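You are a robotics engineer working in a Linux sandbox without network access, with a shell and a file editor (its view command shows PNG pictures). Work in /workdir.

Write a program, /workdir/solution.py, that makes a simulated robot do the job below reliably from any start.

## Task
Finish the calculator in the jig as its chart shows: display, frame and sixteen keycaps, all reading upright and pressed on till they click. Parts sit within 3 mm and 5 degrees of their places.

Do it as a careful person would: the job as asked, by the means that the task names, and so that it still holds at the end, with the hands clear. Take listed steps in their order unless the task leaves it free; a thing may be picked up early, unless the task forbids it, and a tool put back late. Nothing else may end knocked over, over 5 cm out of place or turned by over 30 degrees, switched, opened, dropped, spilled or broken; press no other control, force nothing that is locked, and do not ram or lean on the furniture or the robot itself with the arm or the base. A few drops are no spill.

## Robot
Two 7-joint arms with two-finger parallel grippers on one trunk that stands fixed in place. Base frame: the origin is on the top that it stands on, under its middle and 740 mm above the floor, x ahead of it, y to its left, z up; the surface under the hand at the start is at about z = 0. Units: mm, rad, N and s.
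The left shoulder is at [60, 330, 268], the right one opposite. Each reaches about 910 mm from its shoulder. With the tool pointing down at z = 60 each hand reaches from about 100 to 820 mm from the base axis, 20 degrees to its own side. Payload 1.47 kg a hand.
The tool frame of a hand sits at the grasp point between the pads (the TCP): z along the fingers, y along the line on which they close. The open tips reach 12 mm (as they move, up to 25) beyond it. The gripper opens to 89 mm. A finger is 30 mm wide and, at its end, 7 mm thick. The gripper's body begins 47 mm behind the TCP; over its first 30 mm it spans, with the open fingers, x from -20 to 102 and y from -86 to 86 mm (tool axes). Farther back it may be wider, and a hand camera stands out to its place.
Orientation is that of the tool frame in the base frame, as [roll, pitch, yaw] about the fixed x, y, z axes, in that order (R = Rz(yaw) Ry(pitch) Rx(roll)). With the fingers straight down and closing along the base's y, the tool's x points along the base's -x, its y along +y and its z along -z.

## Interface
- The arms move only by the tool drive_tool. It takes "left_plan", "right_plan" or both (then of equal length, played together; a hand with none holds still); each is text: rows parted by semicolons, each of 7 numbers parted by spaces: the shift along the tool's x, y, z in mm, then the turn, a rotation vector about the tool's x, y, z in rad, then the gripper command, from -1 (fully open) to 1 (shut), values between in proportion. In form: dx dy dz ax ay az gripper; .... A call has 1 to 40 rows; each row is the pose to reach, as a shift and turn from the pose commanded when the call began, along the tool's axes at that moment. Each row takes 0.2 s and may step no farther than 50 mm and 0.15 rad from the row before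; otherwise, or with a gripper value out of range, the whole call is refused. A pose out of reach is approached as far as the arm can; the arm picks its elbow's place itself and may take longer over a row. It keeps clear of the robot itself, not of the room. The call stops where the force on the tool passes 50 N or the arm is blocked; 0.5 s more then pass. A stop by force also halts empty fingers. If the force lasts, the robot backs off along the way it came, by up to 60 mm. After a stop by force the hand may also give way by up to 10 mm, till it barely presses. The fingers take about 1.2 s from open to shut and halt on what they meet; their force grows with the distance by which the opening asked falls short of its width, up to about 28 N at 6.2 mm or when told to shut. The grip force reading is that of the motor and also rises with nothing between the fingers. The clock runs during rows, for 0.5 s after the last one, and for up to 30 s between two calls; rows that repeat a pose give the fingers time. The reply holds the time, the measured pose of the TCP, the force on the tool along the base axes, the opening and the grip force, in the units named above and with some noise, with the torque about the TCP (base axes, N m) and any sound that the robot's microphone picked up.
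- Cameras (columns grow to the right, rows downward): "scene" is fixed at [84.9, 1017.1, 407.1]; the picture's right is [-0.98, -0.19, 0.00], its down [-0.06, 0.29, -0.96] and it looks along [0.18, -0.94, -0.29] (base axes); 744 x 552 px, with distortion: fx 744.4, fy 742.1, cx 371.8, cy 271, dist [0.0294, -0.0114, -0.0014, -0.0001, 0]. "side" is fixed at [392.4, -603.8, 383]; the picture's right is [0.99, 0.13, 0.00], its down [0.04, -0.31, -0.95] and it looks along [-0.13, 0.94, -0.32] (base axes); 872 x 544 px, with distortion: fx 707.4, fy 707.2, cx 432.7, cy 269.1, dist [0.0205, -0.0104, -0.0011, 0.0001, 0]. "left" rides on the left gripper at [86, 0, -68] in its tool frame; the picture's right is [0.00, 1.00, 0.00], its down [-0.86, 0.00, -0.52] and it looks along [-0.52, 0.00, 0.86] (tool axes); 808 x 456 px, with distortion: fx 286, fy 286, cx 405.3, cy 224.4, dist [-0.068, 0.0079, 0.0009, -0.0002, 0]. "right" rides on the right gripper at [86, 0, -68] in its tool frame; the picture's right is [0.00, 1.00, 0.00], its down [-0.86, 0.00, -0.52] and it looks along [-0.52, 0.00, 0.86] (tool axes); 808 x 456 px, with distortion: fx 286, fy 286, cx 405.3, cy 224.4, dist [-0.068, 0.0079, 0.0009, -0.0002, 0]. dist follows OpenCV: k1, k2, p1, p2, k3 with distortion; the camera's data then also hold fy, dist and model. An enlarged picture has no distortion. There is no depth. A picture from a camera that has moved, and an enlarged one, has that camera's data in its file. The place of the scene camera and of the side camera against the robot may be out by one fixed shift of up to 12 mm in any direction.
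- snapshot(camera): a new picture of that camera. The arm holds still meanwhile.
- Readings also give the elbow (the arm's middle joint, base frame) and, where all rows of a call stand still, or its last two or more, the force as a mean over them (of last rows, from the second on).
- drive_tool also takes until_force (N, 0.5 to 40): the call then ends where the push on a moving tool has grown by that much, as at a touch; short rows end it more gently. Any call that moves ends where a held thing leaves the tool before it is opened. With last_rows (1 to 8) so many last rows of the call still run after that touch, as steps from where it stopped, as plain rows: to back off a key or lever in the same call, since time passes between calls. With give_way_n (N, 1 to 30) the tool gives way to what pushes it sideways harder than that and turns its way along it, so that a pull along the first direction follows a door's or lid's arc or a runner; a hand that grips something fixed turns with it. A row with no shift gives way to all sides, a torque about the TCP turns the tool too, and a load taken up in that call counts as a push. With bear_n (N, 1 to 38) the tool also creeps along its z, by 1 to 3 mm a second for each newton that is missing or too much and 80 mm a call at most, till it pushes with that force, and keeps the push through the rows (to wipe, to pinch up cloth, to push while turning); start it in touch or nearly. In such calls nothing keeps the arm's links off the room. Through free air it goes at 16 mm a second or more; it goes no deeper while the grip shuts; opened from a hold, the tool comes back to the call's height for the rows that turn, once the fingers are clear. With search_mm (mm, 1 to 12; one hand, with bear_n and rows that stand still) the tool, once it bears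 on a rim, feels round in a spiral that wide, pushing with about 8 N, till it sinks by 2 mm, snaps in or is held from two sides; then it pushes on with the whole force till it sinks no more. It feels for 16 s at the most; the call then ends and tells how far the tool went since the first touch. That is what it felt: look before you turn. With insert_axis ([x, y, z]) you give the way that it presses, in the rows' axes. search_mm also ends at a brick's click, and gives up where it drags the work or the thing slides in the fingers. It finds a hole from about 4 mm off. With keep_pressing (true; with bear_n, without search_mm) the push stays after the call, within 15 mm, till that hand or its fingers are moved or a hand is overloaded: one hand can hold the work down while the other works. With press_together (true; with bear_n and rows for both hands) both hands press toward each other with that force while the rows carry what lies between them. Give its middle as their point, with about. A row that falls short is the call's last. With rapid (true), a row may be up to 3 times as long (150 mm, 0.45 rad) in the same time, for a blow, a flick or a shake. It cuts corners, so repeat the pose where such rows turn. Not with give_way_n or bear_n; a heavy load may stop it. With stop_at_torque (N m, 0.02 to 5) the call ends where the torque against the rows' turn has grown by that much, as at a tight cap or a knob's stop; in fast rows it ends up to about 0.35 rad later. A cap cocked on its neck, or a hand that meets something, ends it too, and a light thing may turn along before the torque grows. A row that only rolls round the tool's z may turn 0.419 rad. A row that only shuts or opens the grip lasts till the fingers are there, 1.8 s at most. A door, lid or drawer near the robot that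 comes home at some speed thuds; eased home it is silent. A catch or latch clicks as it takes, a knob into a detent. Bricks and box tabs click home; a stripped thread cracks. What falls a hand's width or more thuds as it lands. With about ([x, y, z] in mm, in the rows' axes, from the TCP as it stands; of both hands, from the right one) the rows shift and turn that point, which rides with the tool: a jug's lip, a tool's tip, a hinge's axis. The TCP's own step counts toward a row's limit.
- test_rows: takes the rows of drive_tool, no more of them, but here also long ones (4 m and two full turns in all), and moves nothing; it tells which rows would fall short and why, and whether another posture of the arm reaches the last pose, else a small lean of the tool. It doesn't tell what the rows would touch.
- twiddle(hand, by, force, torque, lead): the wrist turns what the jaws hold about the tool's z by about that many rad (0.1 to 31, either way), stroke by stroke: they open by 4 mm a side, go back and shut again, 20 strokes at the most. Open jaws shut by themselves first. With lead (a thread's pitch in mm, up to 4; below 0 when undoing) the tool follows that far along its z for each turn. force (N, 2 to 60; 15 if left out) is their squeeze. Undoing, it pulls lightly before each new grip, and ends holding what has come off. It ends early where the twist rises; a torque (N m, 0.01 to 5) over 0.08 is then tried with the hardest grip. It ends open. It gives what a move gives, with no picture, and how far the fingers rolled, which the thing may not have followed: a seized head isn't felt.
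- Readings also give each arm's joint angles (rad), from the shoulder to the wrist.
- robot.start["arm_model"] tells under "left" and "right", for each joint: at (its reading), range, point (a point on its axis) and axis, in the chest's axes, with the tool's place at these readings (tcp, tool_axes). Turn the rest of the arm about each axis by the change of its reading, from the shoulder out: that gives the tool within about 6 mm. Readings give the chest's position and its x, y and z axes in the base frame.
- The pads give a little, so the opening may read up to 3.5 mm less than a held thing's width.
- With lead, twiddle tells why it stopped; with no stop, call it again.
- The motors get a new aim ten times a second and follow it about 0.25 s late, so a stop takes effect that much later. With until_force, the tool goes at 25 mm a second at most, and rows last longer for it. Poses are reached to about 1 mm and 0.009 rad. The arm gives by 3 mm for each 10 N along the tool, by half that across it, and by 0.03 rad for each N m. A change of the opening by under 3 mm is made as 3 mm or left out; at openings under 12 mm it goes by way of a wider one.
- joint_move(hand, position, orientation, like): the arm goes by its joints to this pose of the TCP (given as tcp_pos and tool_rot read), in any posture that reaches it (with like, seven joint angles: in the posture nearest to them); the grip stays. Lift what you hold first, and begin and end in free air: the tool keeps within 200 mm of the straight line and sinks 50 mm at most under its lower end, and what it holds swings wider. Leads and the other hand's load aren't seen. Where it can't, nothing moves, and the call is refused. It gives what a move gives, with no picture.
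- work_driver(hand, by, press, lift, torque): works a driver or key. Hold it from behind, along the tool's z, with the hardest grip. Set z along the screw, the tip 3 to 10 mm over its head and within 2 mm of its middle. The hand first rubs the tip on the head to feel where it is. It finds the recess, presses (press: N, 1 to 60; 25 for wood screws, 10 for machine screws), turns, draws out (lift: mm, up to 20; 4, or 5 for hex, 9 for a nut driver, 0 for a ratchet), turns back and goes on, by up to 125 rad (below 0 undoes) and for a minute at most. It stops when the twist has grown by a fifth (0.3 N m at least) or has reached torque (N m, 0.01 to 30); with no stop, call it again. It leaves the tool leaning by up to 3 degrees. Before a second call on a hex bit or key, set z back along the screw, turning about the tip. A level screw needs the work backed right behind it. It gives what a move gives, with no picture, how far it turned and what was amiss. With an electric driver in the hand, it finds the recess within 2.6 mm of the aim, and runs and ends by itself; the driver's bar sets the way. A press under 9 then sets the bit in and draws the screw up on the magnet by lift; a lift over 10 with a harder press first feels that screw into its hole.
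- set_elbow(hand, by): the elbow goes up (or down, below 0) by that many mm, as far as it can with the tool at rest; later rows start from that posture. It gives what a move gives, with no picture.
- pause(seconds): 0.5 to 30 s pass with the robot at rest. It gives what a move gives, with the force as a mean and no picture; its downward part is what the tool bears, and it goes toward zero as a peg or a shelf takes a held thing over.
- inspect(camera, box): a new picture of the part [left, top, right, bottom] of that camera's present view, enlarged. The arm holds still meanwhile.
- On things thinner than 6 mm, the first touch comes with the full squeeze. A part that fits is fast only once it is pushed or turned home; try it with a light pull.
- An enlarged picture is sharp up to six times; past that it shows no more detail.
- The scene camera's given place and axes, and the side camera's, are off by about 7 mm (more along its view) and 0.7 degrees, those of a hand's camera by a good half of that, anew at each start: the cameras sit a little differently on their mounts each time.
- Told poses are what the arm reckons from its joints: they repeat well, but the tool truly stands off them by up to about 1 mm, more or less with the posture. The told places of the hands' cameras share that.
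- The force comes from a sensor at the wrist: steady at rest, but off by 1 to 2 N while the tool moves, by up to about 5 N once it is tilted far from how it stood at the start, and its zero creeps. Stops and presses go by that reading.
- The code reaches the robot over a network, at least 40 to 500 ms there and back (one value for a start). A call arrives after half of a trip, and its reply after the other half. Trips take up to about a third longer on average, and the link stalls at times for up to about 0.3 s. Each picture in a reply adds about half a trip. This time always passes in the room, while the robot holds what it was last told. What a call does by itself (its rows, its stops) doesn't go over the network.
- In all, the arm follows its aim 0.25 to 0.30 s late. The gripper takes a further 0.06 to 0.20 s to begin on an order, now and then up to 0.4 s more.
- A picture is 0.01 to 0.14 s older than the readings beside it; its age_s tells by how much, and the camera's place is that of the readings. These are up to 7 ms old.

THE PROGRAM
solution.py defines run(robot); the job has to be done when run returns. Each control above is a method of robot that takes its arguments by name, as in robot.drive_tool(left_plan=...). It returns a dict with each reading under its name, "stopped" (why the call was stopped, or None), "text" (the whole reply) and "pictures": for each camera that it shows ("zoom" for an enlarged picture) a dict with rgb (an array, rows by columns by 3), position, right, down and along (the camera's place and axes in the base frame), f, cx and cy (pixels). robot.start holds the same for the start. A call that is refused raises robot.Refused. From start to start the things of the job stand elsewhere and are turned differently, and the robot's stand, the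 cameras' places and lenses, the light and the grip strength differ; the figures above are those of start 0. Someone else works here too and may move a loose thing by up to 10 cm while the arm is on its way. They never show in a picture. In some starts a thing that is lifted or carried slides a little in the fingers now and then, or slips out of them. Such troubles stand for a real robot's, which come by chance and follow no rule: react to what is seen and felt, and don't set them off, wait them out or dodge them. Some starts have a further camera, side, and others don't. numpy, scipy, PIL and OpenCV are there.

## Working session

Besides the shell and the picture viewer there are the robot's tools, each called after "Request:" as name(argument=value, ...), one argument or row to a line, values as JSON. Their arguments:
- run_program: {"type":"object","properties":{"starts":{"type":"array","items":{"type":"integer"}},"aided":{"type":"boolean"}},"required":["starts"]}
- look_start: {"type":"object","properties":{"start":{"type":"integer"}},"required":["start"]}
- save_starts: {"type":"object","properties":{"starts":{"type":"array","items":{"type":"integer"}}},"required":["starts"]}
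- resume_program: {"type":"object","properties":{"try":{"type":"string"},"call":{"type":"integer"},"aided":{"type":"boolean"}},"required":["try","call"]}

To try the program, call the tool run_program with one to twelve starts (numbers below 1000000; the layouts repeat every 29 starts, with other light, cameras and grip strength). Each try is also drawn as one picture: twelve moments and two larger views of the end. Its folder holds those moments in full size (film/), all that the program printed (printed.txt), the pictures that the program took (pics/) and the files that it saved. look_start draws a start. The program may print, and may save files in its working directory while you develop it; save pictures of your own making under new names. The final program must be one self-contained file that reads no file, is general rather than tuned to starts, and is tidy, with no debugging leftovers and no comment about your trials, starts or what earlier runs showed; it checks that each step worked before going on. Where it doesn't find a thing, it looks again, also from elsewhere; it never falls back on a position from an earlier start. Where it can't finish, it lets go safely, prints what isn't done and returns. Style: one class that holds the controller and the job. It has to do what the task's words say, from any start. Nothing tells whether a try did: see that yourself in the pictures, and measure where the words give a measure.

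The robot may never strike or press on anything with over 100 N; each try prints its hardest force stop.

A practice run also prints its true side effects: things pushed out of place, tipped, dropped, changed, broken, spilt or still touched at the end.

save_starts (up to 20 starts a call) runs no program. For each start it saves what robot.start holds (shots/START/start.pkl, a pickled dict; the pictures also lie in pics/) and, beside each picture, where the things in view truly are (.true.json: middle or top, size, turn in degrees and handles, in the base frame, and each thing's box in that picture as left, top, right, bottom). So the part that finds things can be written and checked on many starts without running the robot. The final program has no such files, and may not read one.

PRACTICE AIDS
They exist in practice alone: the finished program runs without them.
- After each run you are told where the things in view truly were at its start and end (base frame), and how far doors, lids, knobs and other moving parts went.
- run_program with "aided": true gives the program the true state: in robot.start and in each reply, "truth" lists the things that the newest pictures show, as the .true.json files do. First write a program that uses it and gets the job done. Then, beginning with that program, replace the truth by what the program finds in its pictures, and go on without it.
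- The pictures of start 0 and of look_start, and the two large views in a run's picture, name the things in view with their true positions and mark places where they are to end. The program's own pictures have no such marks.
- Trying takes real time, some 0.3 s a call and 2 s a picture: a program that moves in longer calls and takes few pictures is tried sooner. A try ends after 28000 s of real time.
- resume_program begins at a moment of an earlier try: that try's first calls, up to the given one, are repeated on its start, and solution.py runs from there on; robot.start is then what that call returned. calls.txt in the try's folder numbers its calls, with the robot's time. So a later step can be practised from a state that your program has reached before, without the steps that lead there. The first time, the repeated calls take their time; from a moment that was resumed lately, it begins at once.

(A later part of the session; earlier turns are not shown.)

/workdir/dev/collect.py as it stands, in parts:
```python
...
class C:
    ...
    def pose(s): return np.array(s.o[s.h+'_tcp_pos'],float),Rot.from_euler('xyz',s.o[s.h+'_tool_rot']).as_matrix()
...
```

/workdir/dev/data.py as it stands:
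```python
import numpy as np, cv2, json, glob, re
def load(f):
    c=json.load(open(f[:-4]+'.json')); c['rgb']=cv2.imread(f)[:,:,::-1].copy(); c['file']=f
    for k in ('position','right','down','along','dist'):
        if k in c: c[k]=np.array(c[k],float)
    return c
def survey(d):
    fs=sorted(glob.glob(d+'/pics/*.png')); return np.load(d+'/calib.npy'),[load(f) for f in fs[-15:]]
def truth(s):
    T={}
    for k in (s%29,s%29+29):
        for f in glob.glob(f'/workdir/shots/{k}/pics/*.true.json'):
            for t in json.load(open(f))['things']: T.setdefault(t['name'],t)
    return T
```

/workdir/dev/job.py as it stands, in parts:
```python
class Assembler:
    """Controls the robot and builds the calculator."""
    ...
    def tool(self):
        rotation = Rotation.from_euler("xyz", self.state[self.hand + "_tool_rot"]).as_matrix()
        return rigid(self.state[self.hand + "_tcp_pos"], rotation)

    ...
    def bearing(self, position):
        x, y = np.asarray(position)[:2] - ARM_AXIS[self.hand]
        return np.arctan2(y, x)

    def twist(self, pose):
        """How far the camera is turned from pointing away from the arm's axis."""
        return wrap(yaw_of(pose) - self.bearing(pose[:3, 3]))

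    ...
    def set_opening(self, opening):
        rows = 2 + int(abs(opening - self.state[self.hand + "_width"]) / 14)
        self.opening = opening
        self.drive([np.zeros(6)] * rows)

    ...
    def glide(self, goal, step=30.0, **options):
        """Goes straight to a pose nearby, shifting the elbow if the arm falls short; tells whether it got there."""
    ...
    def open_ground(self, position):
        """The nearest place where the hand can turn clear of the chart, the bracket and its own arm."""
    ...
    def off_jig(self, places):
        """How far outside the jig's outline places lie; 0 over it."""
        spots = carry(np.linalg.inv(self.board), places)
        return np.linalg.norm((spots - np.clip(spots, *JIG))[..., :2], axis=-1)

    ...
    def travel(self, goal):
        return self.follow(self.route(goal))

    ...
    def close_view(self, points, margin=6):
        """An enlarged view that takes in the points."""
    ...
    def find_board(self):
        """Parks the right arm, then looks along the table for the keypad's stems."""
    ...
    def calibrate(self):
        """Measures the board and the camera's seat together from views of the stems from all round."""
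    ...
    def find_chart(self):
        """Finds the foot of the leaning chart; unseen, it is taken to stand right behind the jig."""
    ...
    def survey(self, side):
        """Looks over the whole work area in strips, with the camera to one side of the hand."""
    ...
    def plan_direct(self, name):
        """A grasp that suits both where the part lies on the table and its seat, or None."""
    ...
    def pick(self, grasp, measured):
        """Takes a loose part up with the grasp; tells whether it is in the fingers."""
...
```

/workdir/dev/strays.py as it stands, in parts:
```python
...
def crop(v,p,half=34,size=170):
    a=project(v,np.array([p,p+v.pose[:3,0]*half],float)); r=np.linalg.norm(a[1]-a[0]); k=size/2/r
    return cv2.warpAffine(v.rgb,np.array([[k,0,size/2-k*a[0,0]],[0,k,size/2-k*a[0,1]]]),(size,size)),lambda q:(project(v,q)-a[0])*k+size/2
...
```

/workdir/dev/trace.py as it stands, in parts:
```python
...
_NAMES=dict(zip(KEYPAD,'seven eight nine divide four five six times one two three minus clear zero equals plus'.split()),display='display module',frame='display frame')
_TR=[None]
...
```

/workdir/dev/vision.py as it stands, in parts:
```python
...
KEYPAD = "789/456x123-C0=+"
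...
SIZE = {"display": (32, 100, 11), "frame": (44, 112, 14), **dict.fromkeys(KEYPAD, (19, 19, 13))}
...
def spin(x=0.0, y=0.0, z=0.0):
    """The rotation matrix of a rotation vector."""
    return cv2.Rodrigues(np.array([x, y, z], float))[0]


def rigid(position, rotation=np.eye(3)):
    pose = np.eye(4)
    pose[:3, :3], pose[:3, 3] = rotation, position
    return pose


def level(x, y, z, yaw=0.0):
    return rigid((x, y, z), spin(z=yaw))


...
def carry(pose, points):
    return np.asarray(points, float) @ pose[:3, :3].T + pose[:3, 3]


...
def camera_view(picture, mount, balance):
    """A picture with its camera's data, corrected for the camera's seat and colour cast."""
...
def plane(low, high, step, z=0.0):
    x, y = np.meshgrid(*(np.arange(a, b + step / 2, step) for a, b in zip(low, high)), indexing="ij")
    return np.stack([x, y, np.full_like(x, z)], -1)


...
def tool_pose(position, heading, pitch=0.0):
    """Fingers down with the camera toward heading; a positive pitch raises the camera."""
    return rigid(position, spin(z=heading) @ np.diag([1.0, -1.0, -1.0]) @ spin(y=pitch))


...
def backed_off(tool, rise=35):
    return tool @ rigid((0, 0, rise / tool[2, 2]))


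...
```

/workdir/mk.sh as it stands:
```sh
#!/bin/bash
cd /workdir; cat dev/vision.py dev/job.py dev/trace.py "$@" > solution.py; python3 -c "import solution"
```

```bash
cd /workdir && cat dev/x_stray.py | head -60; grep -h "STOPPED.*left the tool" -B3 runs/02[5-7]_start*/log.txt | grep -E "STOPPED|comes_free" | cut -c1-75 | grep STOPPED | wc -l; for f in runs/02[15-7]_start*/log.txt; do grep -A4 "STOPPED.*left the tool" $f | grep -c xxxx >/dev/null; grep -E "all_round (display|frame)" $f | grep -v "tilt 0')" | sed "s|^|$f |" | cut -c1-170; done
```

```text
import pickle
def _truth(name):
    for t in _TR[0] or []:
        if t['name'].startswith(_NAMES[name]): return t
def _views(s,spot,r=75):
    s.opening=88.9; out=[]
    place=s.open_ground((spot[0],spot[1],150))
    tws=[-2.4,-0.8,0.8,2.4]
    if s.twist(s.tool())>0: tws=tws[::-1]
    tr={}
    for tw in tws:
        if s.travel(tool_pose(place,s.bearing(place)+tw)):
            v=s.close_view(plane(spot[:2]-r,spot[:2]+r,25,20)); v.rgb=v.rgb.astype(np.float16); out.append(v)
            for t in _TR[0] or []: tr[t['name']]=t
    return out,tr
def _build(s):
    rng=np.random.default_rng(int(s.state['left_tcp_pos'][2]*10))
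    s.find_board(); s.calibrate(); s.find_chart(); s.survey(-1)
    def drop(name,target,pitch,height):
        g=s.plan_direct(name)
        for _ in range(3):
            if g is None or s.pick(g,False): break
            g=s.plan_direct(name) if name in s.loose else None
        if not s.held: return
        p=carry(s.board,(*target,0)); h=s.bearing(p)+rng.uniform(-1.2,1.2)
        s.travel(tool_pose((p[0],p[1],95),h)); s.glide(tool_pose((p[0],p[1],height),h,pitch))
        if pitch>0.7: s.glide(tool_pose((p[0],p[1],height),h,pitch))
        s.held=None; s.set_opening(g.width+20); s.glide(tool_pose((p[0],p[1],150),h))
        spot=p+np.r_[rng.uniform(-30,30,2),0]
        v,tr=_views(s,spot,75 if len(name)==1 else 100)
        print('STRAY',name,_truth(name))
        pickle.dump(dict(name=name,views=v,truth=tr,spot=spot,board=s.board,chart=s.chart,loose=dict(s.loose),seated=list(s.seated)),open('stray_%d.pkl'%len(_done),'wb')); _done.append(name)
    _done=[]
    if _MODE=='long':
        drop('frame',(rng.uniform(20,120),rng.choice([-1,1])*rng.uniform(60,100)),0,80)
        drop('display',(rng.uniform(-60,-20),rng.uniform(-95,95)),0,80)
        return
    if _MODE=='map':
        g=s.plan_direct('7'); s.pick(g,True); seat=s.seat('7'); s.travel(rigid(28*UP)@seat@np.linalg.inv(g.pose)); s.look_at_held(); tool=seat@np.linalg.inv(g.pose)
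        for dx,dy in [(x,0) for x in np.arange(-4,4.1,.5)]+[(0,y) for y in np.arange(-4,4.1,.5)]+[(x,x*k) for x in (-2,-1.4,-.8,.8,1.4,2) for k in (1,-1)]:
            s.glide(rigid((dx,dy,8))@tool); s.glide(rigid((dx,dy,1.5))@tool,1.5,until_force=2.5)
            print('MAP',dx,dy,(s.tool()[:3,3]-tool[:3,3]).round(1),s.state['left_ft_force'],s.clicked)
            if s.clicked: break
            s.glide(rigid((0,0,7))@s.tool())
        s.press_home(); s.let_go(22); s.seated.append('7')
    for n in ['display','frame']+list('789/45'):
        if n not in s.seated: s.install(n)
    for name,target,pitch,height in [('6',(8,-18),0,84),('1',(-30,30),0.3,84),('x',(40,20),0,78),('2',(-45,-30),0.6,90),('-',(-75,-60),0,84),('3',(0,-140),1.0,50),('C',(60,130),1.0,50),('0',(-20,150),1.1,110),('=',(70,-80),0,84),('+',(90,-150),1.1,90)]:
        if name in s.loose: drop(name,np.add(target,rng.uniform(-6,6,2)),pitch,height)
Assembler.build=_build
26
runs/021_start10/log.txt   141  195 all_round frame [426.  44.  80.] -> (array([433.5,  40.4,  15.3]), 'tilt 8') true [434.0, 41.0, 15.0] tilt 8
runs/025_start76/log.txt   106  274 all_round display [414. 343.  80.] -> (array([414.8, 378.9,  17.2]), 'tilt 14') true [414.0, 378.0, 17.0] tilt 13
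runs/025_start86/log.txt   179  332 all_round frame [417. 416.  80.] -> (array([400.5, 380.1,  18.8]), 'tilt 21') true [401.0, 380.0, 19.0] tilt 22
```

```bash
cd /workdir && cat > dev/x_drop.py <<'E'

_dropped={}
_d0=Assembler.drive
def _dd(s,ch,**o):
    g=s.held
    if g and len(ch)>4 and not o and _dropped.get(g.name,0)<_DROPS(g.name):
        rng=np.random.default_rng(int(abs(s.tool()[0,3])*100))
        way=carry(s.tool(),np.array(ch)[:,:3]); gap=s.off_jig(way)
        ks=[k for k in range(1,len(ch)-2) if gap[k]<(45 if g.name not in KEYPAD else 20) and way[k,2]>70]
        if ks:
            k=rng.choice(ks); _dropped[g.name]=_dropped.get(g.name,0)+1
            rows=[' '.join('%.4f'%v for v in (*c,1.0 if i<k else 1-(g.width+5)/44.45)) for i,c in enumerate(ch[:k+2])]
            s.state.update(s.robot.drive_tool(left_plan='; '.join(rows)))
            print('%5.0f      STOPPED'%s.state['time_s'],'TEST DROP',g.name,way[k].round(),'left the tool')
            s.opening=g.width+5; s.missed[g.name]=way[k]; s.held=None
            return False
    return _d0(s,ch,**o)
Assembler.drive=_dd
_i0=Assembler.install
def _ii(s,name):
    return _i0(s,name) if _WANT(name) else False
Assembler.install=_ii
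E
cat > dev/x_long.py <<'E'
_DROPS=lambda n:2
_WANT=lambda n:n not in KEYPAD
E
./mk.sh dev/x_long.py dev/x_drop.py
```

```text
(no output)
```

Request:
run_program(
  starts=[116,117,118,119,120,121,122,123],
  aided=true,
)

```text
start 116: the program ran to its end; ended at 160 s after 76 calls; force stops 0; side effects: none; picture: runs/028_start116/film.png
truly, at the start (base frame, mm): display module middle [477.0, 355.0, 6.0], turned 62.0 degrees; display frame middle [477.0, -14.0, 7.0], turned -87.0 degrees; seven keycap middle [138.0, 227.0, 7.0], turned 8.0 degrees; eight keycap middle [138.0, 79.0, 7.0], turned 131.0 degrees; nine keycap middle [205.0, 371.0, 7.0], turned -93.0 degrees; divide keycap middle [189.0, 203.0, 7.0], turned -43.0 degrees; four keycap middle [136.0, 267.0, 7.0], turned -174.0 degrees; five keycap middle [403.0, 302.0, 7.0], turned -178.0 degrees; six keycap middle [290.0, 355.0, 7.0], turned 154.0 degrees; times keycap middle [505.0, 181.0, 7.0], turned 163.0 degrees; one keycap middle [243.0, 16.0, 7.0], turned -77.0 degrees; two keycap middle [313.0, 285.0, 7.0], turned -30.0 degrees; three keycap middle [187.0, 287.0, 7.0], turned -32.0 degrees; minus keycap middle [337.0, 39.0, 7.0], turned 155.0 degrees; clear keycap middle [301.0, -43.0, 7.0], turned 42.0 degrees; zero keycap middle [334.0, 325.0, 7.0], turned -80.0 degrees
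truly, at the end (base frame, mm): display module middle [422.0, 273.0, 6.0], turned 1.0 degrees; display frame middle [477.0, -14.0, 7.0], turned -87.0 degrees; seven keycap middle [138.0, 227.0, 7.0], turned 8.0 degrees; eight keycap middle [138.0, 79.0, 7.0], turned 131.0 degrees; nine keycap middle [205.0, 371.0, 7.0], turned -93.0 degrees; divide keycap middle [189.0, 203.0, 7.0], turned -43.0 degrees; four keycap middle [136.0, 267.0, 7.0], turned -174.0 degrees; five keycap middle [406.0, 311.0, 7.0], turned 165.0 degrees; six keycap middle [290.0, 355.0, 7.0], turned 154.0 degrees; times keycap middle [505.0, 181.0, 7.0], turned 163.0 degrees; one keycap middle [243.0, 16.0, 7.0], turned -77.0 degrees; two keycap middle [313.0, 285.0, 7.0], turned -30.0 degrees; three keycap middle [187.0, 287.0, 7.0], turned -32.0 degrees; minus keycap middle [337.0, 39.0, 7.0], turned 155.0 degrees; clear keycap middle [301.0, -43.0, 7.0], turned 42.0 degrees; zero keycap middle [334.0, 325.0, 7.0], turned -80.0 degrees

start 117: the program ran to its end; ended at 416 s after 194 calls; force stops 0; side effects: none; picture: runs/028_start117/film.png
truly, at the start (base frame, mm): display module middle [363.0, 606.0, 6.0], turned -99.0 degrees; display frame middle [347.0, 334.0, 7.0], turned 166.0 degrees; seven keycap middle [194.0, 579.0, 7.0], turned -4.0 degrees; eight keycap middle [285.0, 231.0, 7.0], turned -153.0 degrees; nine keycap middle [236.0, 285.0, 7.0], turned 95.0 degrees; divide keycap middle [446.0, 307.0, 7.0], turned 139.0 degrees; four keycap middle [203.0, 475.0, 7.0], turned -73.0 degrees; five keycap middle [287.0, 696.0, 7.0], turned -88.0 degrees; six keycap middle [205.0, 345.0, 7.0], turned -104.0 degrees; times keycap middle [400.0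, 265.0, 7.0], turned -46.0 degrees; one keycap middle [185.0, 241.0, 7.0], turned -89.0 degrees; two keycap middle [482.0, 362.0, 7.0], turned 103.0 degrees; three keycap middle [89.0, 647.0, 7.0], turned -174.0 degrees; minus keycap middle [438.0, 352.0, 7.0], turned 121.0 degrees; clear keycap middle [308.0, 272.0, 7.0], turned -88.0 degrees; zero keycap middle [469.0, 577.0, 7.0], turned 81.0 degrees
truly, at the end (base frame, mm): display module middle [408.0, 470.0, 27.0], turned -90.0 degrees; display frame middle [408.0, 470.0, 28.0], turned -90.0 degrees; seven keycap middle [194.0, 579.0, 7.0], turned -4.0 degrees; eight keycap middle [285.0, 231.0, 7.0], turned -153.0 degrees; nine keycap middle [236.0, 285.0, 7.0], turned 95.0 degrees; divide keycap middle [446.0, 307.0, 7.0], turned 139.0 degrees; four keycap middle [203.0, 475.0, 7.0], turned -73.0 degrees; five keycap middle [287.0, 696.0, 7.0], turned -88.0 degrees; six keycap middle [205.0, 345.0, 7.0], turned -104.0 degrees; times keycap middle [400.0, 265.0, 7.0], turned -46.0 degrees; one keycap middle [185.0, 241.0, 7.0], turned -89.0 degrees; two keycap middle [482.0, 362.0, 7.0], turned 103.0 degrees; three keycap middle [89.0, 647.0, 7.0], turned -174.0 degrees; minus keycap middle [438.0, 352.0, 7.0], turned 121.0 degrees; clear keycap middle [308.0, 272.0, 7.0], turned -88.0 degrees; zero keycap middle [469.0, 577.0, 7.0], turned 81.0 degrees

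start 118: the program ran to its end; ended at 442 s after 206 calls; force stops 0; side effects: none; picture: runs/028_start118/film.png
truly, at the start (base frame, mm): display module middle [175.0, 731.0, 6.0], turned 160.0 degrees; display frame middle [445.0, 278.0, 7.0], turned -7.0 degrees; seven keycap middle [430.0, 599.0, 7.0], turned -86.0 degrees; eight keycap middle [293.0, 264.0, 7.0], turned 162.0 degrees; nine keycap middle [176.0, 269.0, 7.0], turned -7.0 degrees; divide keycap middle [486.0, 350.0, 7.0], turned -171.0 degrees; four keycap middle [341.0, 212.0, 7.0], turned 125.0 degrees; five keycap middle [364.0, 633.0, 7.0], turned -87.0 degrees; six keycap middle [302.0, 345.0, 7.0], turned 109.0 degrees; times keycap middle [318.0, 653.0, 7.0], turned 111.0 degrees; one keycap middle [112.0, 450.0, 7.0], turned -74.0 degrees; two keycap middle [441.0, 677.0, 7.0], turned 17.0 degrees; three keycap middle [250.0, 275.0, 7.0], turned 136.0 degrees; minus keycap middle [314.0, 606.0, 7.0], turned -166.0 degrees; clear keycap middle [357.0, 309.0, 7.0], turned 106.0 degrees; zero keycap middle [206.0, 639.0, 7.0], turned -57.0 degrees
truly, at the end (base frame, mm): display module middle [408.0, 470.0, 27.0], turned -90.0 degrees; display frame middle [408.0, 470.0, 28.0], turned -90.0 degrees; seven keycap middle [430.0, 599.0, 7.0], turned -86.0 degrees; eight keycap middle [293.0, 264.0, 7.0], turned 162.0 degrees; nine keycap middle [176.0, 269.0, 7.0], turned -7.0 degrees; divide keycap middle [487.0, 350.0, 7.0], turned -170.0 degrees; four keycap middle [341.0, 212.0, 7.0], turned 125.0 degrees; five keycap middle [364.0, 633.0, 7.0], turned -87.0 degrees; six keycap middle [302.0, 345.0, 7.0], turned 109.0 degrees; times keycap middle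 [318.0, 653.0, 7.0], turned 111.0 degrees; one keycap middle [112.0, 450.0, 7.0], turned -74.0 degrees; two keycap middle [441.0, 677.0, 7.0], turned 17.0 degrees; three keycap middle [250.0, 275.0, 7.0], turned 136.0 degrees; minus keycap middle [320.0, 596.0, 7.0], turned -175.0 degrees; clear keycap middle [357.0, 309.0, 7.0], turned 106.0 degrees; zero keycap middle [206.0, 639.0, 7.0], turned -57.0 degrees

start 119: the program ran to its end; ended at 740 s after 279 calls; force stops 0; side effects: none; picture: runs/028_start119/film.png
truly, at the start (base frame, mm): display module middle [446.0, 637.0, 6.0], turned -85.0 degrees; display frame middle [492.0, 363.0, 7.0], turned -95.0 degrees; seven keycap middle [318.0, 592.0, 7.0], turned -86.0 degrees; eight keycap middle [218.0, 579.0, 7.0], turned 121.0 degrees; nine keycap middle [246.0, 282.0, 7.0], turned 70.0 degrees; divide keycap middle [249.0, 623.0, 7.0], turned 71.0 degrees; four keycap middle [419.0, 322.0, 7.0], turned -168.0 degrees; five keycap middle [59.0, 504.0, 7.0], turned 123.0 degrees; six keycap middle [493.0, 509.0, 7.0], turned -121.0 degrees; times keycap middle [467.0, 210.0, 7.0], turned -47.0 degrees; one keycap middle [291.0, 336.0, 7.0], turned -57.0 degrees; two keycap middle [301.0, 663.0, 7.0], turned 174.0 degrees; three keycap middle [36.0, 560.0, 7.0], turned 9.0 degrees; minus keycap middle [398.0, 656.0, 7.0], turned 20.0 degrees; clear keycap middle [137.0, 441.0, 7.0], turned 29.0 degrees; zero keycap middle [187.0, 390.0, 7.0], turned -30.0 degrees
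truly, at the end (base frame, mm): display module middle [408.0, 470.0, 27.0], turned -90.0 degrees; display frame middle [303.0, 589.0, 15.0], turned -145.0 degrees; seven keycap middle [311.0, 599.0, 7.0], turned -86.0 degrees; eight keycap middle [218.0, 579.0, 7.0], turned 121.0 degrees; nine keycap middle [246.0, 282.0, 7.0], turned 70.0 degrees; divide keycap middle [249.0, 623.0, 7.0], turned 71.0 degrees; four keycap middle [419.0, 322.0, 7.0], turned -168.0 degrees; five keycap middle [59.0, 504.0, 7.0], turned 123.0 degrees; six keycap middle [493.0, 509.0, 7.0], turned -121.0 degrees; times keycap middle [467.0, 210.0, 7.0], turned -47.0 degrees; one keycap middle [291.0, 336.0, 7.0], turned -57.0 degrees; two keycap middle [301.0, 663.0, 7.0], turned 174.0 degrees; three keycap middle [36.0, 560.0, 7.0], turned 9.0 degrees; minus keycap middle [398.0, 656.0, 7.0], turned 20.0 degrees; clear keycap middle [137.0, 441.0, 7.0], turned 29.0 degrees; zero keycap middle [187.0, 390.0, 7.0], turned -30.0 degrees

start 120: the program ran to its end; ended at 304 s after 126 calls; force stops 0; side effects: none; picture: runs/028_start120/film.png
truly, at the start (base frame, mm): display module middle [437.0, 221.0, 6.0], turned 97.0 degrees; display frame middle [395.0, -48.0, 7.0], turned -102.0 degrees; seven keycap middle [375.0, 315.0, 7.0], turned -32.0 degrees; eight keycap middle [217.0, -47.0, 7.0], turned -103.0 degrees; nine keycap middle [260.0, -110.0, 7.0], turned 117.0 degrees; divide keycap middle [438.0, 71.0, 7.0], turned 154.0 degrees; four keycap middle [87.0, 12.0, 7.0], turned -152.0 degrees; five keycap middle [306.0, 295.0, 7.0], turned -16.0 degrees; six keycap middle [245.0, 245.0, 7.0], turned -20.0 degrees; times keycap middle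 [138.0, -71.0, 7.0], turned -177.0 degrees; one keycap middle [239.0, 298.0, 7.0], turned -115.0 degrees; two keycap middle [209.0, 1.0, 7.0], turned -172.0 degrees; three keycap middle [85.0, 177.0, 7.0], turned 7.0 degrees; minus keycap middle [54.0, 136.0, 7.0], turned 94.0 degrees; clear keycap middle [150.0, 2.0, 7.0], turned 70.0 degrees; zero keycap middle [145.0, 191.0, 7.0], turned -165.0 degrees
truly, at the end (base frame, mm): display module middle [411.0, 263.0, 6.0], turned 133.0 degrees; display frame middle [395.0, -48.0, 7.0], turned -102.0 degrees; seven keycap middle [375.0, 315.0, 7.0], turned -32.0 degrees; eight keycap middle [217.0, -47.0, 7.0], turned -103.0 degrees; nine keycap middle [260.0, -110.0, 7.0], turned 117.0 degrees; divide keycap middle [438.0, 71.0, 7.0], turned 154.0 degrees; four keycap middle [87.0, 12.0, 7.0], turned -152.0 degrees; five keycap middle [306.0, 295.0, 7.0], turned -16.0 degrees; six keycap middle [245.0, 245.0, 7.0], turned -20.0 degrees; times keycap middle [138.0, -71.0, 7.0], turned -177.0 degrees; one keycap middle [239.0, 298.0, 7.0], turned -115.0 degrees; two keycap middle [209.0, 1.0, 7.0], turned -172.0 degrees; three keycap middle [85.0, 177.0, 7.0], turned 7.0 degrees; minus keycap middle [54.0, 136.0, 7.0], turned 94.0 degrees; clear keycap middle [150.0, 2.0, 7.0], turned 70.0 degrees; zero keycap middle [145.0, 191.0, 7.0], turned -165.0 degrees

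start 121: the program ran to its end; ended at 446 s after 196 calls; force stops 0; side effects: none; picture: runs/028_start121/film.png
truly, at the start (base frame, mm): display module middle [482.0, 536.0, 6.0], turned -90.0 degrees; display frame middle [478.0, 182.0, 7.0], turned -88.0 degrees; seven keycap middle [185.0, 469.0, 7.0], turned 59.0 degrees; eight keycap middle [76.0, 237.0, 7.0], turned 129.0 degrees; nine keycap middle [357.0, 237.0, 7.0], turned 149.0 degrees; divide keycap middle [123.0, 402.0, 7.0], turned 56.0 degrees; four keycap middle [303.0, 229.0, 7.0], turned 63.0 degrees; five keycap middle [322.0, 467.0, 7.0], turned 60.0 degrees; six keycap middle [166.0, 528.0, 7.0], turned 111.0 degrees; times keycap middle [491.0, 308.0, 7.0], turned 124.0 degrees; one keycap middle [364.0, 279.0, 7.0], turned 100.0 degrees; two keycap middle [264.0, 594.0, 7.0], turned 46.0 degrees; three keycap middle [180.0, 573.0, 7.0], turned 77.0 degrees; minus keycap middle [399.0, 481.0, 7.0], turned 101.0 degrees; clear keycap middle [368.0, 156.0, 7.0], turned -58.0 degrees; zero keycap middle [405.0, 207.0, 7.0], turned 25.0 degrees
truly, at the end (base frame, mm): display module middle [408.0, 370.0, 27.0], turned -90.0 degrees; display frame middle [408.0, 370.0, 28.0], turned -90.0 degrees; seven keycap middle [185.0, 469.0, 7.0], turned 59.0 degrees; eight keycap middle [76.0, 237.0, 7.0], turned 129.0 degrees; nine keycap middle [357.0, 237.0, 7.0], turned 149.0 degrees; divide keycap middle [123.0, 402.0, 7.0], turned 56.0 degrees; four keycap middle [303.0, 229.0, 7.0], turned 63.0 degrees; five keycap middle [322.0, 467.0, 7.0], turned 60.0 degrees; six keycap middle [166.0, 528.0, 7.0], turned 111.0 degrees; times keycap middle [491.0, 308.0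, 7.0], turned 124.0 degrees; one keycap middle [364.0, 279.0, 7.0], turned 100.0 degrees; two keycap middle [264.0, 594.0, 7.0], turned 46.0 degrees; three keycap middle [180.0, 573.0, 7.0], turned 77.0 degrees; minus keycap middle [388.0, 462.0, 7.0], turned 96.0 degrees; clear keycap middle [368.0, 156.0, 7.0], turned -58.0 degrees; zero keycap middle [405.0, 206.0, 7.0], turned 26.0 degrees

start 122: the program ran to its end; ended at 384 s after 175 calls; force stops 0; side effects: none; picture: runs/028_start122/film.png
truly, at the start (base frame, mm): display module middle [457.0, 528.0, 6.0], turned -36.0 degrees; display frame middle [480.0, 128.0, 7.0], turned -87.0 degrees; seven keycap middle [115.0, 419.0, 7.0], turned 10.0 degrees; eight keycap middle [142.0, 152.0, 7.0], turned 19.0 degrees; nine keycap middle [260.0, 116.0, 7.0], turned 169.0 degrees; divide keycap middle [72.0, 74.0, 7.0], turned -101.0 degrees; four keycap middle [415.0, 142.0, 7.0], turned 46.0 degrees; five keycap middle [440.0, 450.0, 7.0], turned -28.0 degrees; six keycap middle [305.0, 471.0, 7.0], turned -118.0 degrees; times keycap middle [230.0, 29.0, 7.0], turned -151.0 degrees; one keycap middle [291.0, 396.0, 7.0], turned -69.0 degrees; two keycap middle [174.0, 230.0, 7.0], turned 92.0 degrees; three keycap middle [356.0, 464.0, 7.0], turned -110.0 degrees; minus keycap middle [185.0, 282.0, 7.0], turned -94.0 degrees; clear keycap middle [114.0, 200.0, 7.0], turned 139.0 degrees; zero keycap middle [375.0, 401.0, 7.0], turned 138.0 degrees
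truly, at the end (base frame, mm): display module middle [408.0, 270.0, 27.0], turned -90.0 degrees; display frame middle [408.0, 270.0, 28.0], turned 90.0 degrees; seven keycap middle [115.0, 419.0, 7.0], turned 10.0 degrees; eight keycap middle [142.0, 152.0, 7.0], turned 19.0 degrees; nine keycap middle [260.0, 116.0, 7.0], turned 169.0 degrees; divide keycap middle [72.0, 74.0, 7.0], turned -101.0 degrees; four keycap middle [411.0, 145.0, 7.0], turned 63.0 degrees; five keycap middle [440.0, 450.0, 7.0], turned -28.0 degrees; six keycap middle [305.0, 471.0, 7.0], turned -118.0 degrees; times keycap middle [230.0, 29.0, 7.0], turned -151.0 degrees; one keycap middle [291.0, 396.0, 7.0], turned -69.0 degrees; two keycap middle [174.0, 230.0, 7.0], turned 92.0 degrees; three keycap middle [356.0, 464.0, 7.0], turned -110.0 degrees; minus keycap middle [185.0, 282.0, 7.0], turned -94.0 degrees; clear keycap middle [114.0, 200.0, 7.0], turned 139.0 degrees; zero keycap middle [360.0, 390.0, 7.0], turned 122.0 degrees

start 123: the program ran to its end; ended at 360 s after 146 calls; force stops 0; side effects: none; picture: runs/028_start123/film.png
truly, at the start (base frame, mm): display module middle [415.0, 295.0, 6.0], turned 94.0 degrees; display frame middle [413.0, -98.0, 7.0], turned -93.0 degrees; seven keycap middle [205.0, 277.0, 7.0], turned -112.0 degrees; eight keycap middle [291.0, -93.0, 7.0], turned -103.0 degrees; nine keycap middle [311.0, -39.0, 7.0], turned -176.0 degrees; divide keycap middle [184.0, -102.0, 7.0], turned 75.0 degrees; four keycap middle [291.0, 4.0, 7.0], turned 174.0 degrees; five keycap middle [326.0, 283.0, 7.0], turned -25.0 degrees; six keycap middle [213.0, -17.0, 7.0], turned 7.0 degrees; times keycap middle [249.0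, -57.0, 7.0], turned -98.0 degrees; one keycap middle [153.0, -56.0, 7.0], turned -160.0 degrees; two keycap middle [251.0, 347.0, 7.0], turned 116.0 degrees; three keycap middle [77.0, 148.0, 7.0], turned -159.0 degrees; minus keycap middle [135.0, 376.0, 7.0], turned 166.0 degrees; clear keycap middle [107.0, 87.0, 7.0], turned 157.0 degrees; zero keycap middle [430.0, 64.0, 7.0], turned 9.0 degrees
truly, at the end (base frame, mm): display module middle [359.0, 225.0, 16.0], turned -172.0 degrees; display frame middle [413.0, -98.0, 7.0], turned -93.0 degrees; seven keycap middle [205.0, 277.0, 7.0], turned -112.0 degrees; eight keycap middle [291.0, -93.0, 7.0], turned -103.0 degrees; nine keycap middle [311.0, -39.0, 7.0], turned -176.0 degrees; divide keycap middle [184.0, -102.0, 7.0], turned 75.0 degrees; four keycap middle [291.0, 4.0, 7.0], turned 174.0 degrees; five keycap middle [326.0, 283.0, 7.0], turned -25.0 degrees; six keycap middle [213.0, -17.0, 7.0], turned 7.0 degrees; times keycap middle [249.0, -57.0, 7.0], turned -98.0 degrees; one keycap middle [153.0, -56.0, 7.0], turned -160.0 degrees; two keycap middle [251.0, 347.0, 7.0], turned 116.0 degrees; three keycap middle [77.0, 148.0, 7.0], turned -159.0 degrees; minus keycap middle [135.0, 376.0, 7.0], turned 166.0 degrees; clear keycap middle [107.0, 87.0, 7.0], turned 157.0 degrees; zero keycap middle [430.0, 64.0, 7.0], turned 9.0 degrees
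```

```bash
cd /workdir && for s in 116 119 120 123; do echo == $s; grep -v -E "\.\.(drive|test)" runs/028_start$s/log.txt | sed -n '/survey -1/,$p' | grep -v -E "comes_free.*True|grip True|look_at_held|take_aim|plan_release|set_aside|Not fitted| box " | sed -E 's/ +/ /g; s/array//g' | cut -c1-150 | tail -22; done
```

```text
== 116
 74 142 survey -1 -> None 
 74 143 plan_direct display -> G(display w32.0 [-0. -0. 17.05] r-0.00/-0.0) 
 90 149 pick G(display w32.0 [-0. -0. 17.05] r-0.00/-0.0) True -> False 
 90 151 plan_direct display -> G(display w32.0 [-0. -0. 17.05] r-0.00/-0.0) 
 103 162 pick G(display w32.0 [-0.06 0.17 17.66] r-0.00/0.1) True -> True 
 108 STOPPED TEST DROP display [419. 238. 80.] left the tool
 108 166 press_home -> False 
 124 201 all_round display [419. 238. 80.] -> (([421.8, 272.5, 5.5]), 'tilt 0') true [422.0, 273.0, 6.0] tilt 0
 124 201 plan_direct display -> None 
 124 203 plan_rescue display -> None 
 124 203 install display -> False 
 148 245 all_round display [422. 272. 11.] -> (([422.2, 272.3, 5.5]), 'tilt 0') true [422.0, 273.0, 6.0] tilt 0
 148 245 plan_direct display -> None 
 148 250 plan_rescue display -> None 
 148 250 install display -> False 
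Stopped: the display could not be fitted
 check 0 all 1 0
== 119
 514 696 all_round frame [304. 587. 14.] -> (([304.4, 587.4, 7. ]), 'tilt 0') true [303.0, 589.0, 15.0] tilt 8
 514 700 plan_direct frame -> G(frame w44.0 [-5.91 -0. 19.44] r-0.20/-0.0) 
 535 704 pick G(frame w44.0 [-5.91 -0. 19.44] r-0.20/-0.0) True -> False 
 554 728 all_round frame [304. 587. 14.] -> (([304.2, 587. , 7. ]), 'tilt 0') true [303.0, 589.0, 15.0] tilt 8
 554 732 plan_direct frame -> G(frame w44.0 [-5.91 -0. 19.44] r-0.20/-0.0) 
 575 737 pick G(frame w44.0 [-5.91 -0. 19.44] r-0.20/-0.0) True -> False 
 594 759 all_round frame [304. 587. 14.] -> (([304.5, 586.9, 7. ]), 'tilt 0') true [303.0, 589.0, 15.0] tilt 8
 594 764 plan_direct frame -> G(frame w44.0 [-5.91 -0. 19.44] r-0.20/-0.0) 
 613 769 pick G(frame w44.0 [-5.91 -0. 19.44] r-0.20/-0.0) True -> False 
 632 793 all_round frame [304. 587. 14.] -> (([304.3, 587.1, 7. ]), 'tilt 0') true [303.0, 589.0, 15.0] tilt 8
 647 797 move_elbow 300 -> None 0.52
 647 798 plan_direct frame -> G(frame w44.0 [-5.91 -0. 19.44] r-0.20/-0.0) 
 654 803 pick G(frame w44.0 [-5.91 -0. 19.44] r-0.20/-0.0) True -> False 
 673 826 all_round frame [304. 587. 14.] -> (([304.3, 586.9, 7. ]), 'tilt 0') true [303.0, 589.0, 15.0] tilt 8
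 673 830 plan_direct frame -> G(frame w44.0 [-5.91 -0. 19.44] r-0.20/-0.0) 
 694 835 pick G(frame w44.0 [-5.91 -0. 19.44] r-0.20/-0.0) True -> False 
 713 858 all_round frame [304. 587. 14.] -> (([304.4, 587. , 7. ]), 'tilt 0') true [303.0, 589.0, 15.0] tilt 8
 713 862 plan_direct frame -> G(frame w44.0 [-5.91 -0. 19.44] r-0.20/-0.0) 
 733 867 pick G(frame w44.0 [-5.91 -0. 19.44] r-0.20/-0.0) True -> False 
 733 867 install frame -> False 
Stopped: the frame could not be fitted
 check 0 all 0.95 1
== 120
 71 145 survey -1 -> None 
 71 146 plan_direct display -> G(display w32.0 [ 0. 0. 17.05] r0.00/0.0) 
 90 160 pick G(display w32.0 [-0.11 -0.04 17.14] r-0.00/-0.0) True -> True 
 92 STOPPED TEST DROP display [379. 199. 80.] left the tool
 92 162 press_home -> False 
 108 228 all_round display [379. 199. 80.] -> None true [411.0, 263.0, 6.0] tilt 180
 149 320 survey 1 -> None 
 185 392 survey -1 -> None 
 206 454 all_round display [408. 191. 0.] -> None true [411.0, 263.0, 6.0] tilt 180
 236 512 all_round display [268. 191. 0.] -> (([240. , 169.3, 16.1]), 'tilt 5') true [411.0, 263.0, 6.0] tilt 180
 256 517 move_elbow 300 -> None -0.31
 256 538 plan_rescue display -> None 
 256 538 install display -> False 
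 277 569 all_round display [240. 170. 22.] -> (([240.2, 170. , 16.7]), 'tilt 5') true [411.0, 263.0, 6.0] tilt 180
 295 574 move_elbow 300 -> None 0.16
 295 584 plan_rescue display -> None 
 295 584 install display -> False 
Stopped: the display could not be fitted
 check 0 all 1 0
== 123
 93 163 pick G(display w32.0 [-0.23 0.23 17.23] r0.00/0.1) True -> True 
 96 STOPPED TEST DROP display [373. 232. 80.] left the tool
 96 165 press_home -> False 
 112 207 all_round display [373. 232. 80.] -> (([372.2, 238.7, 5.5]), 'tilt 0') true [372.0, 239.0, 6.0] tilt 0
 112 211 plan_direct display -> G(display w32.0 [ 5. 0. 17.05] r0.00/0.0) 
 137 228 pick G(display w32.0 [ 4.9 0.19 17. ] r-0.00/-0.1) True -> True 
 140 STOPPED TEST DROP display [364. 191. 80.] left the tool
 140 229 press_home -> False 
 155 284 all_round display [364. 191. 80.] -> None true [359.0, 225.0, 16.0] tilt 90
 204 370 survey 1 -> None 
 240 446 survey -1 -> None 
 261 515 all_round display [408. 190. 0.] -> None true [359.0, 225.0, 16.0] tilt 90
 293 575 all_round display [268. 190. 0.] -> (([240.6, 169. , 16.9]), 'tilt 5') true [359.0, 225.0, 16.0] tilt 90
 314 581 move_elbow 300 -> None -0.31
 314 589 plan_rescue display -> None 
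 314 589 install display -> False 
 334 620 all_round display [240. 169. 22.] -> (([240.6, 169.1, 16.4]), 'tilt 5') true [359.0, 225.0, 16.0] tilt 90
 352 625 move_elbow 300 -> None 0.11
 352 632 plan_rescue display -> None 
 352 632 install display -> False 
Stopped: the display could not be fitted
 check 0 all 1 0
```

```bash
cd /workdir && python3 - <<'E'
import sys,re,glob,os; sys.path[:0]=['/workdir/dev']
from vision import *
from data import load
from strays import crop
rows=[]
for s,t0,t1,p in ((120,92,108.5,(411,263,6)),(123,140,155.5,(359,225,16))):
    d=f'runs/028_start{s}'
    l=[x for x in open(d+'/log.txt') if 'calibrate' in x][0]
    mount=np.array(re.findall(r'array\(\[([^\]]*)\]',l)[-1].split(','),float)
    ims=[]
    for f in sorted(glob.glob(d+'/pics/*_zoom.png')):
        c=load(f); v=camera_view(c,mount,np.ones(3)); v.f=f; ims.append(v)
    sel=[v for v in ims if abs(v.pose[2,3]-218)<8]
    print([v.f[-12:] for v in sel][:10])
    sel=sel[:4] if s==120 else sel[4:8]
    if abs(sel[0].pose[0,3]-sel[2].pose[0,3])+abs(sel[0].pose[1,3]-sel[2].pose[1,3])<100: print('?')
    rows.append(np.hstack([crop(v,np.array(p,float),75,280)[0] for v in sel]))
cv2.imwrite('/tmp/m.png',np.vstack(rows)[:,:,::-1].clip(0,255).astype(np.uint8))
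E
```

```text
['071_zoom.png', '073_zoom.png', '076_zoom.png', '078_zoom.png', '125_zoom.png', '127_zoom.png', '130_zoom.png', '132_zoom.png', '135_zoom.png', '137_zoom.png']
['072_zoom.png', '074_zoom.png', '077_zoom.png', '079_zoom.png', '095_zoom.png', '098_zoom.png', '100_zoom.png', '102_zoom.png', '149_zoom.png', '151_zoom.png']
```

View /tmp/m.png

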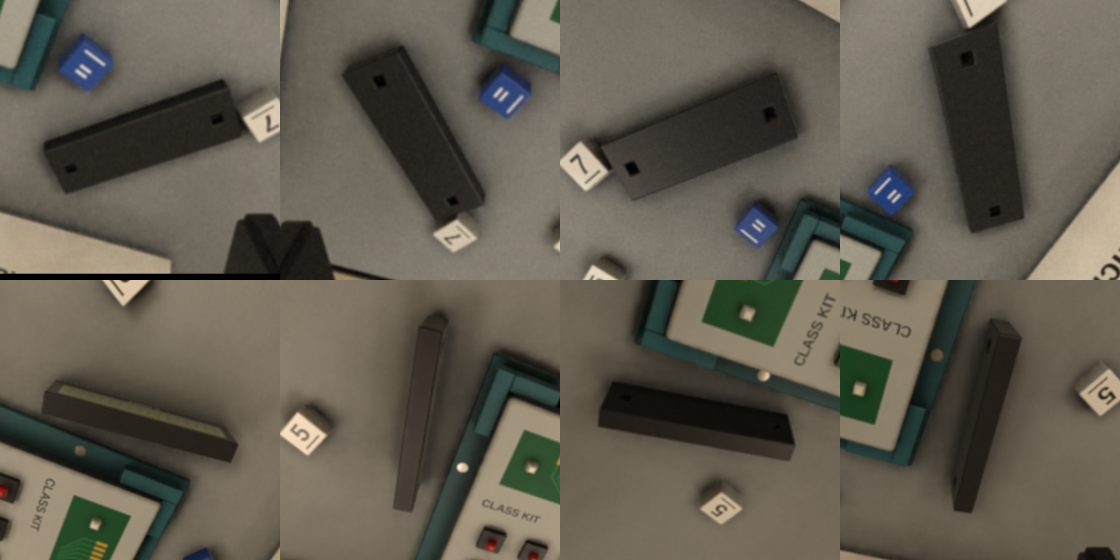

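```bash
cd /workdir && cat > dev/x_collect.py <<'E'

import pickle
def _truth(name):
    for t in _TR[0] or []:
        if t['name'].startswith(_NAMES[name]): return t
def _views(s,spot,r=100):
    s.opening=88.9; out=[]; tr={}
    place=s.open_ground((spot[0],spot[1],150))
    for tw in np.array([2.4,0.8,-0.8,-2.4])*np.copysign(1,s.twist(s.tool())):
        if s.travel(tool_pose(place,s.bearing(place)+tw)):
            v=s.close_view(plane(spot[:2]-r,spot[:2]+r,25,20)); v.rgb=v.rgb.astype(np.float16); out.append(v)
            for t in _TR[0] or []: tr[t['name']]=t
    return out,tr
def _build(s):
    rng=np.random.default_rng(int(s.state['left_tcp_pos'][2]*10))
    s.find_board(); s.calibrate(); s.find_chart(); s.survey(-1)
    n=0
    for name,side in (('frame',-1),('display',1)):
        for rep in range(3):
            g=name in s.loose and s.plan_direct(name)
            if not g or not s.pick(g,False): break
            roll=rng.choice([0,0.9,1.0])*rng.choice([-1,1])
            p=carry(s.board,(rng.uniform(-10,90),side*rng.uniform(72,100 if roll==0 else 150),0)); h=rng.uniform(-.3,.3)
            s.travel(tool_pose((p[0],p[1],125),h)); s.glide(tool_pose((p[0],p[1],95 if roll else 80),h)@rigid((0,0,0),spin(x=roll)))
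            s.held=None; s.set_opening(g.width+20); s.glide(backed_off(s.tool(),40)); s.glide(tool_pose((p[0],p[1],160),h))
            spot=p+np.r_[rng.uniform(-20,20,2),0]
            v,tr=_views(s,spot)
            t=next((t for k,t in tr.items() if k.startswith(_NAMES[name])),None); print('STRAY',name,roll,t)
            pickle.dump(dict(name=name,views=v,truth=tr,spot=spot,board=s.board,chart=s.chart,loose=dict(s.loose),seated=list(s.seated)),open('stray_%d.pkl'%n,'wb')); n+=1
            if t and t['tilt']==0: s.loose[name]=level(*t['centre'][:2],SIZE[name][2],np.radians(t['yaw']+90))
Assembler.build=_build
E
./mk.sh dev/x_collect.py
```

```text
(no output)
```

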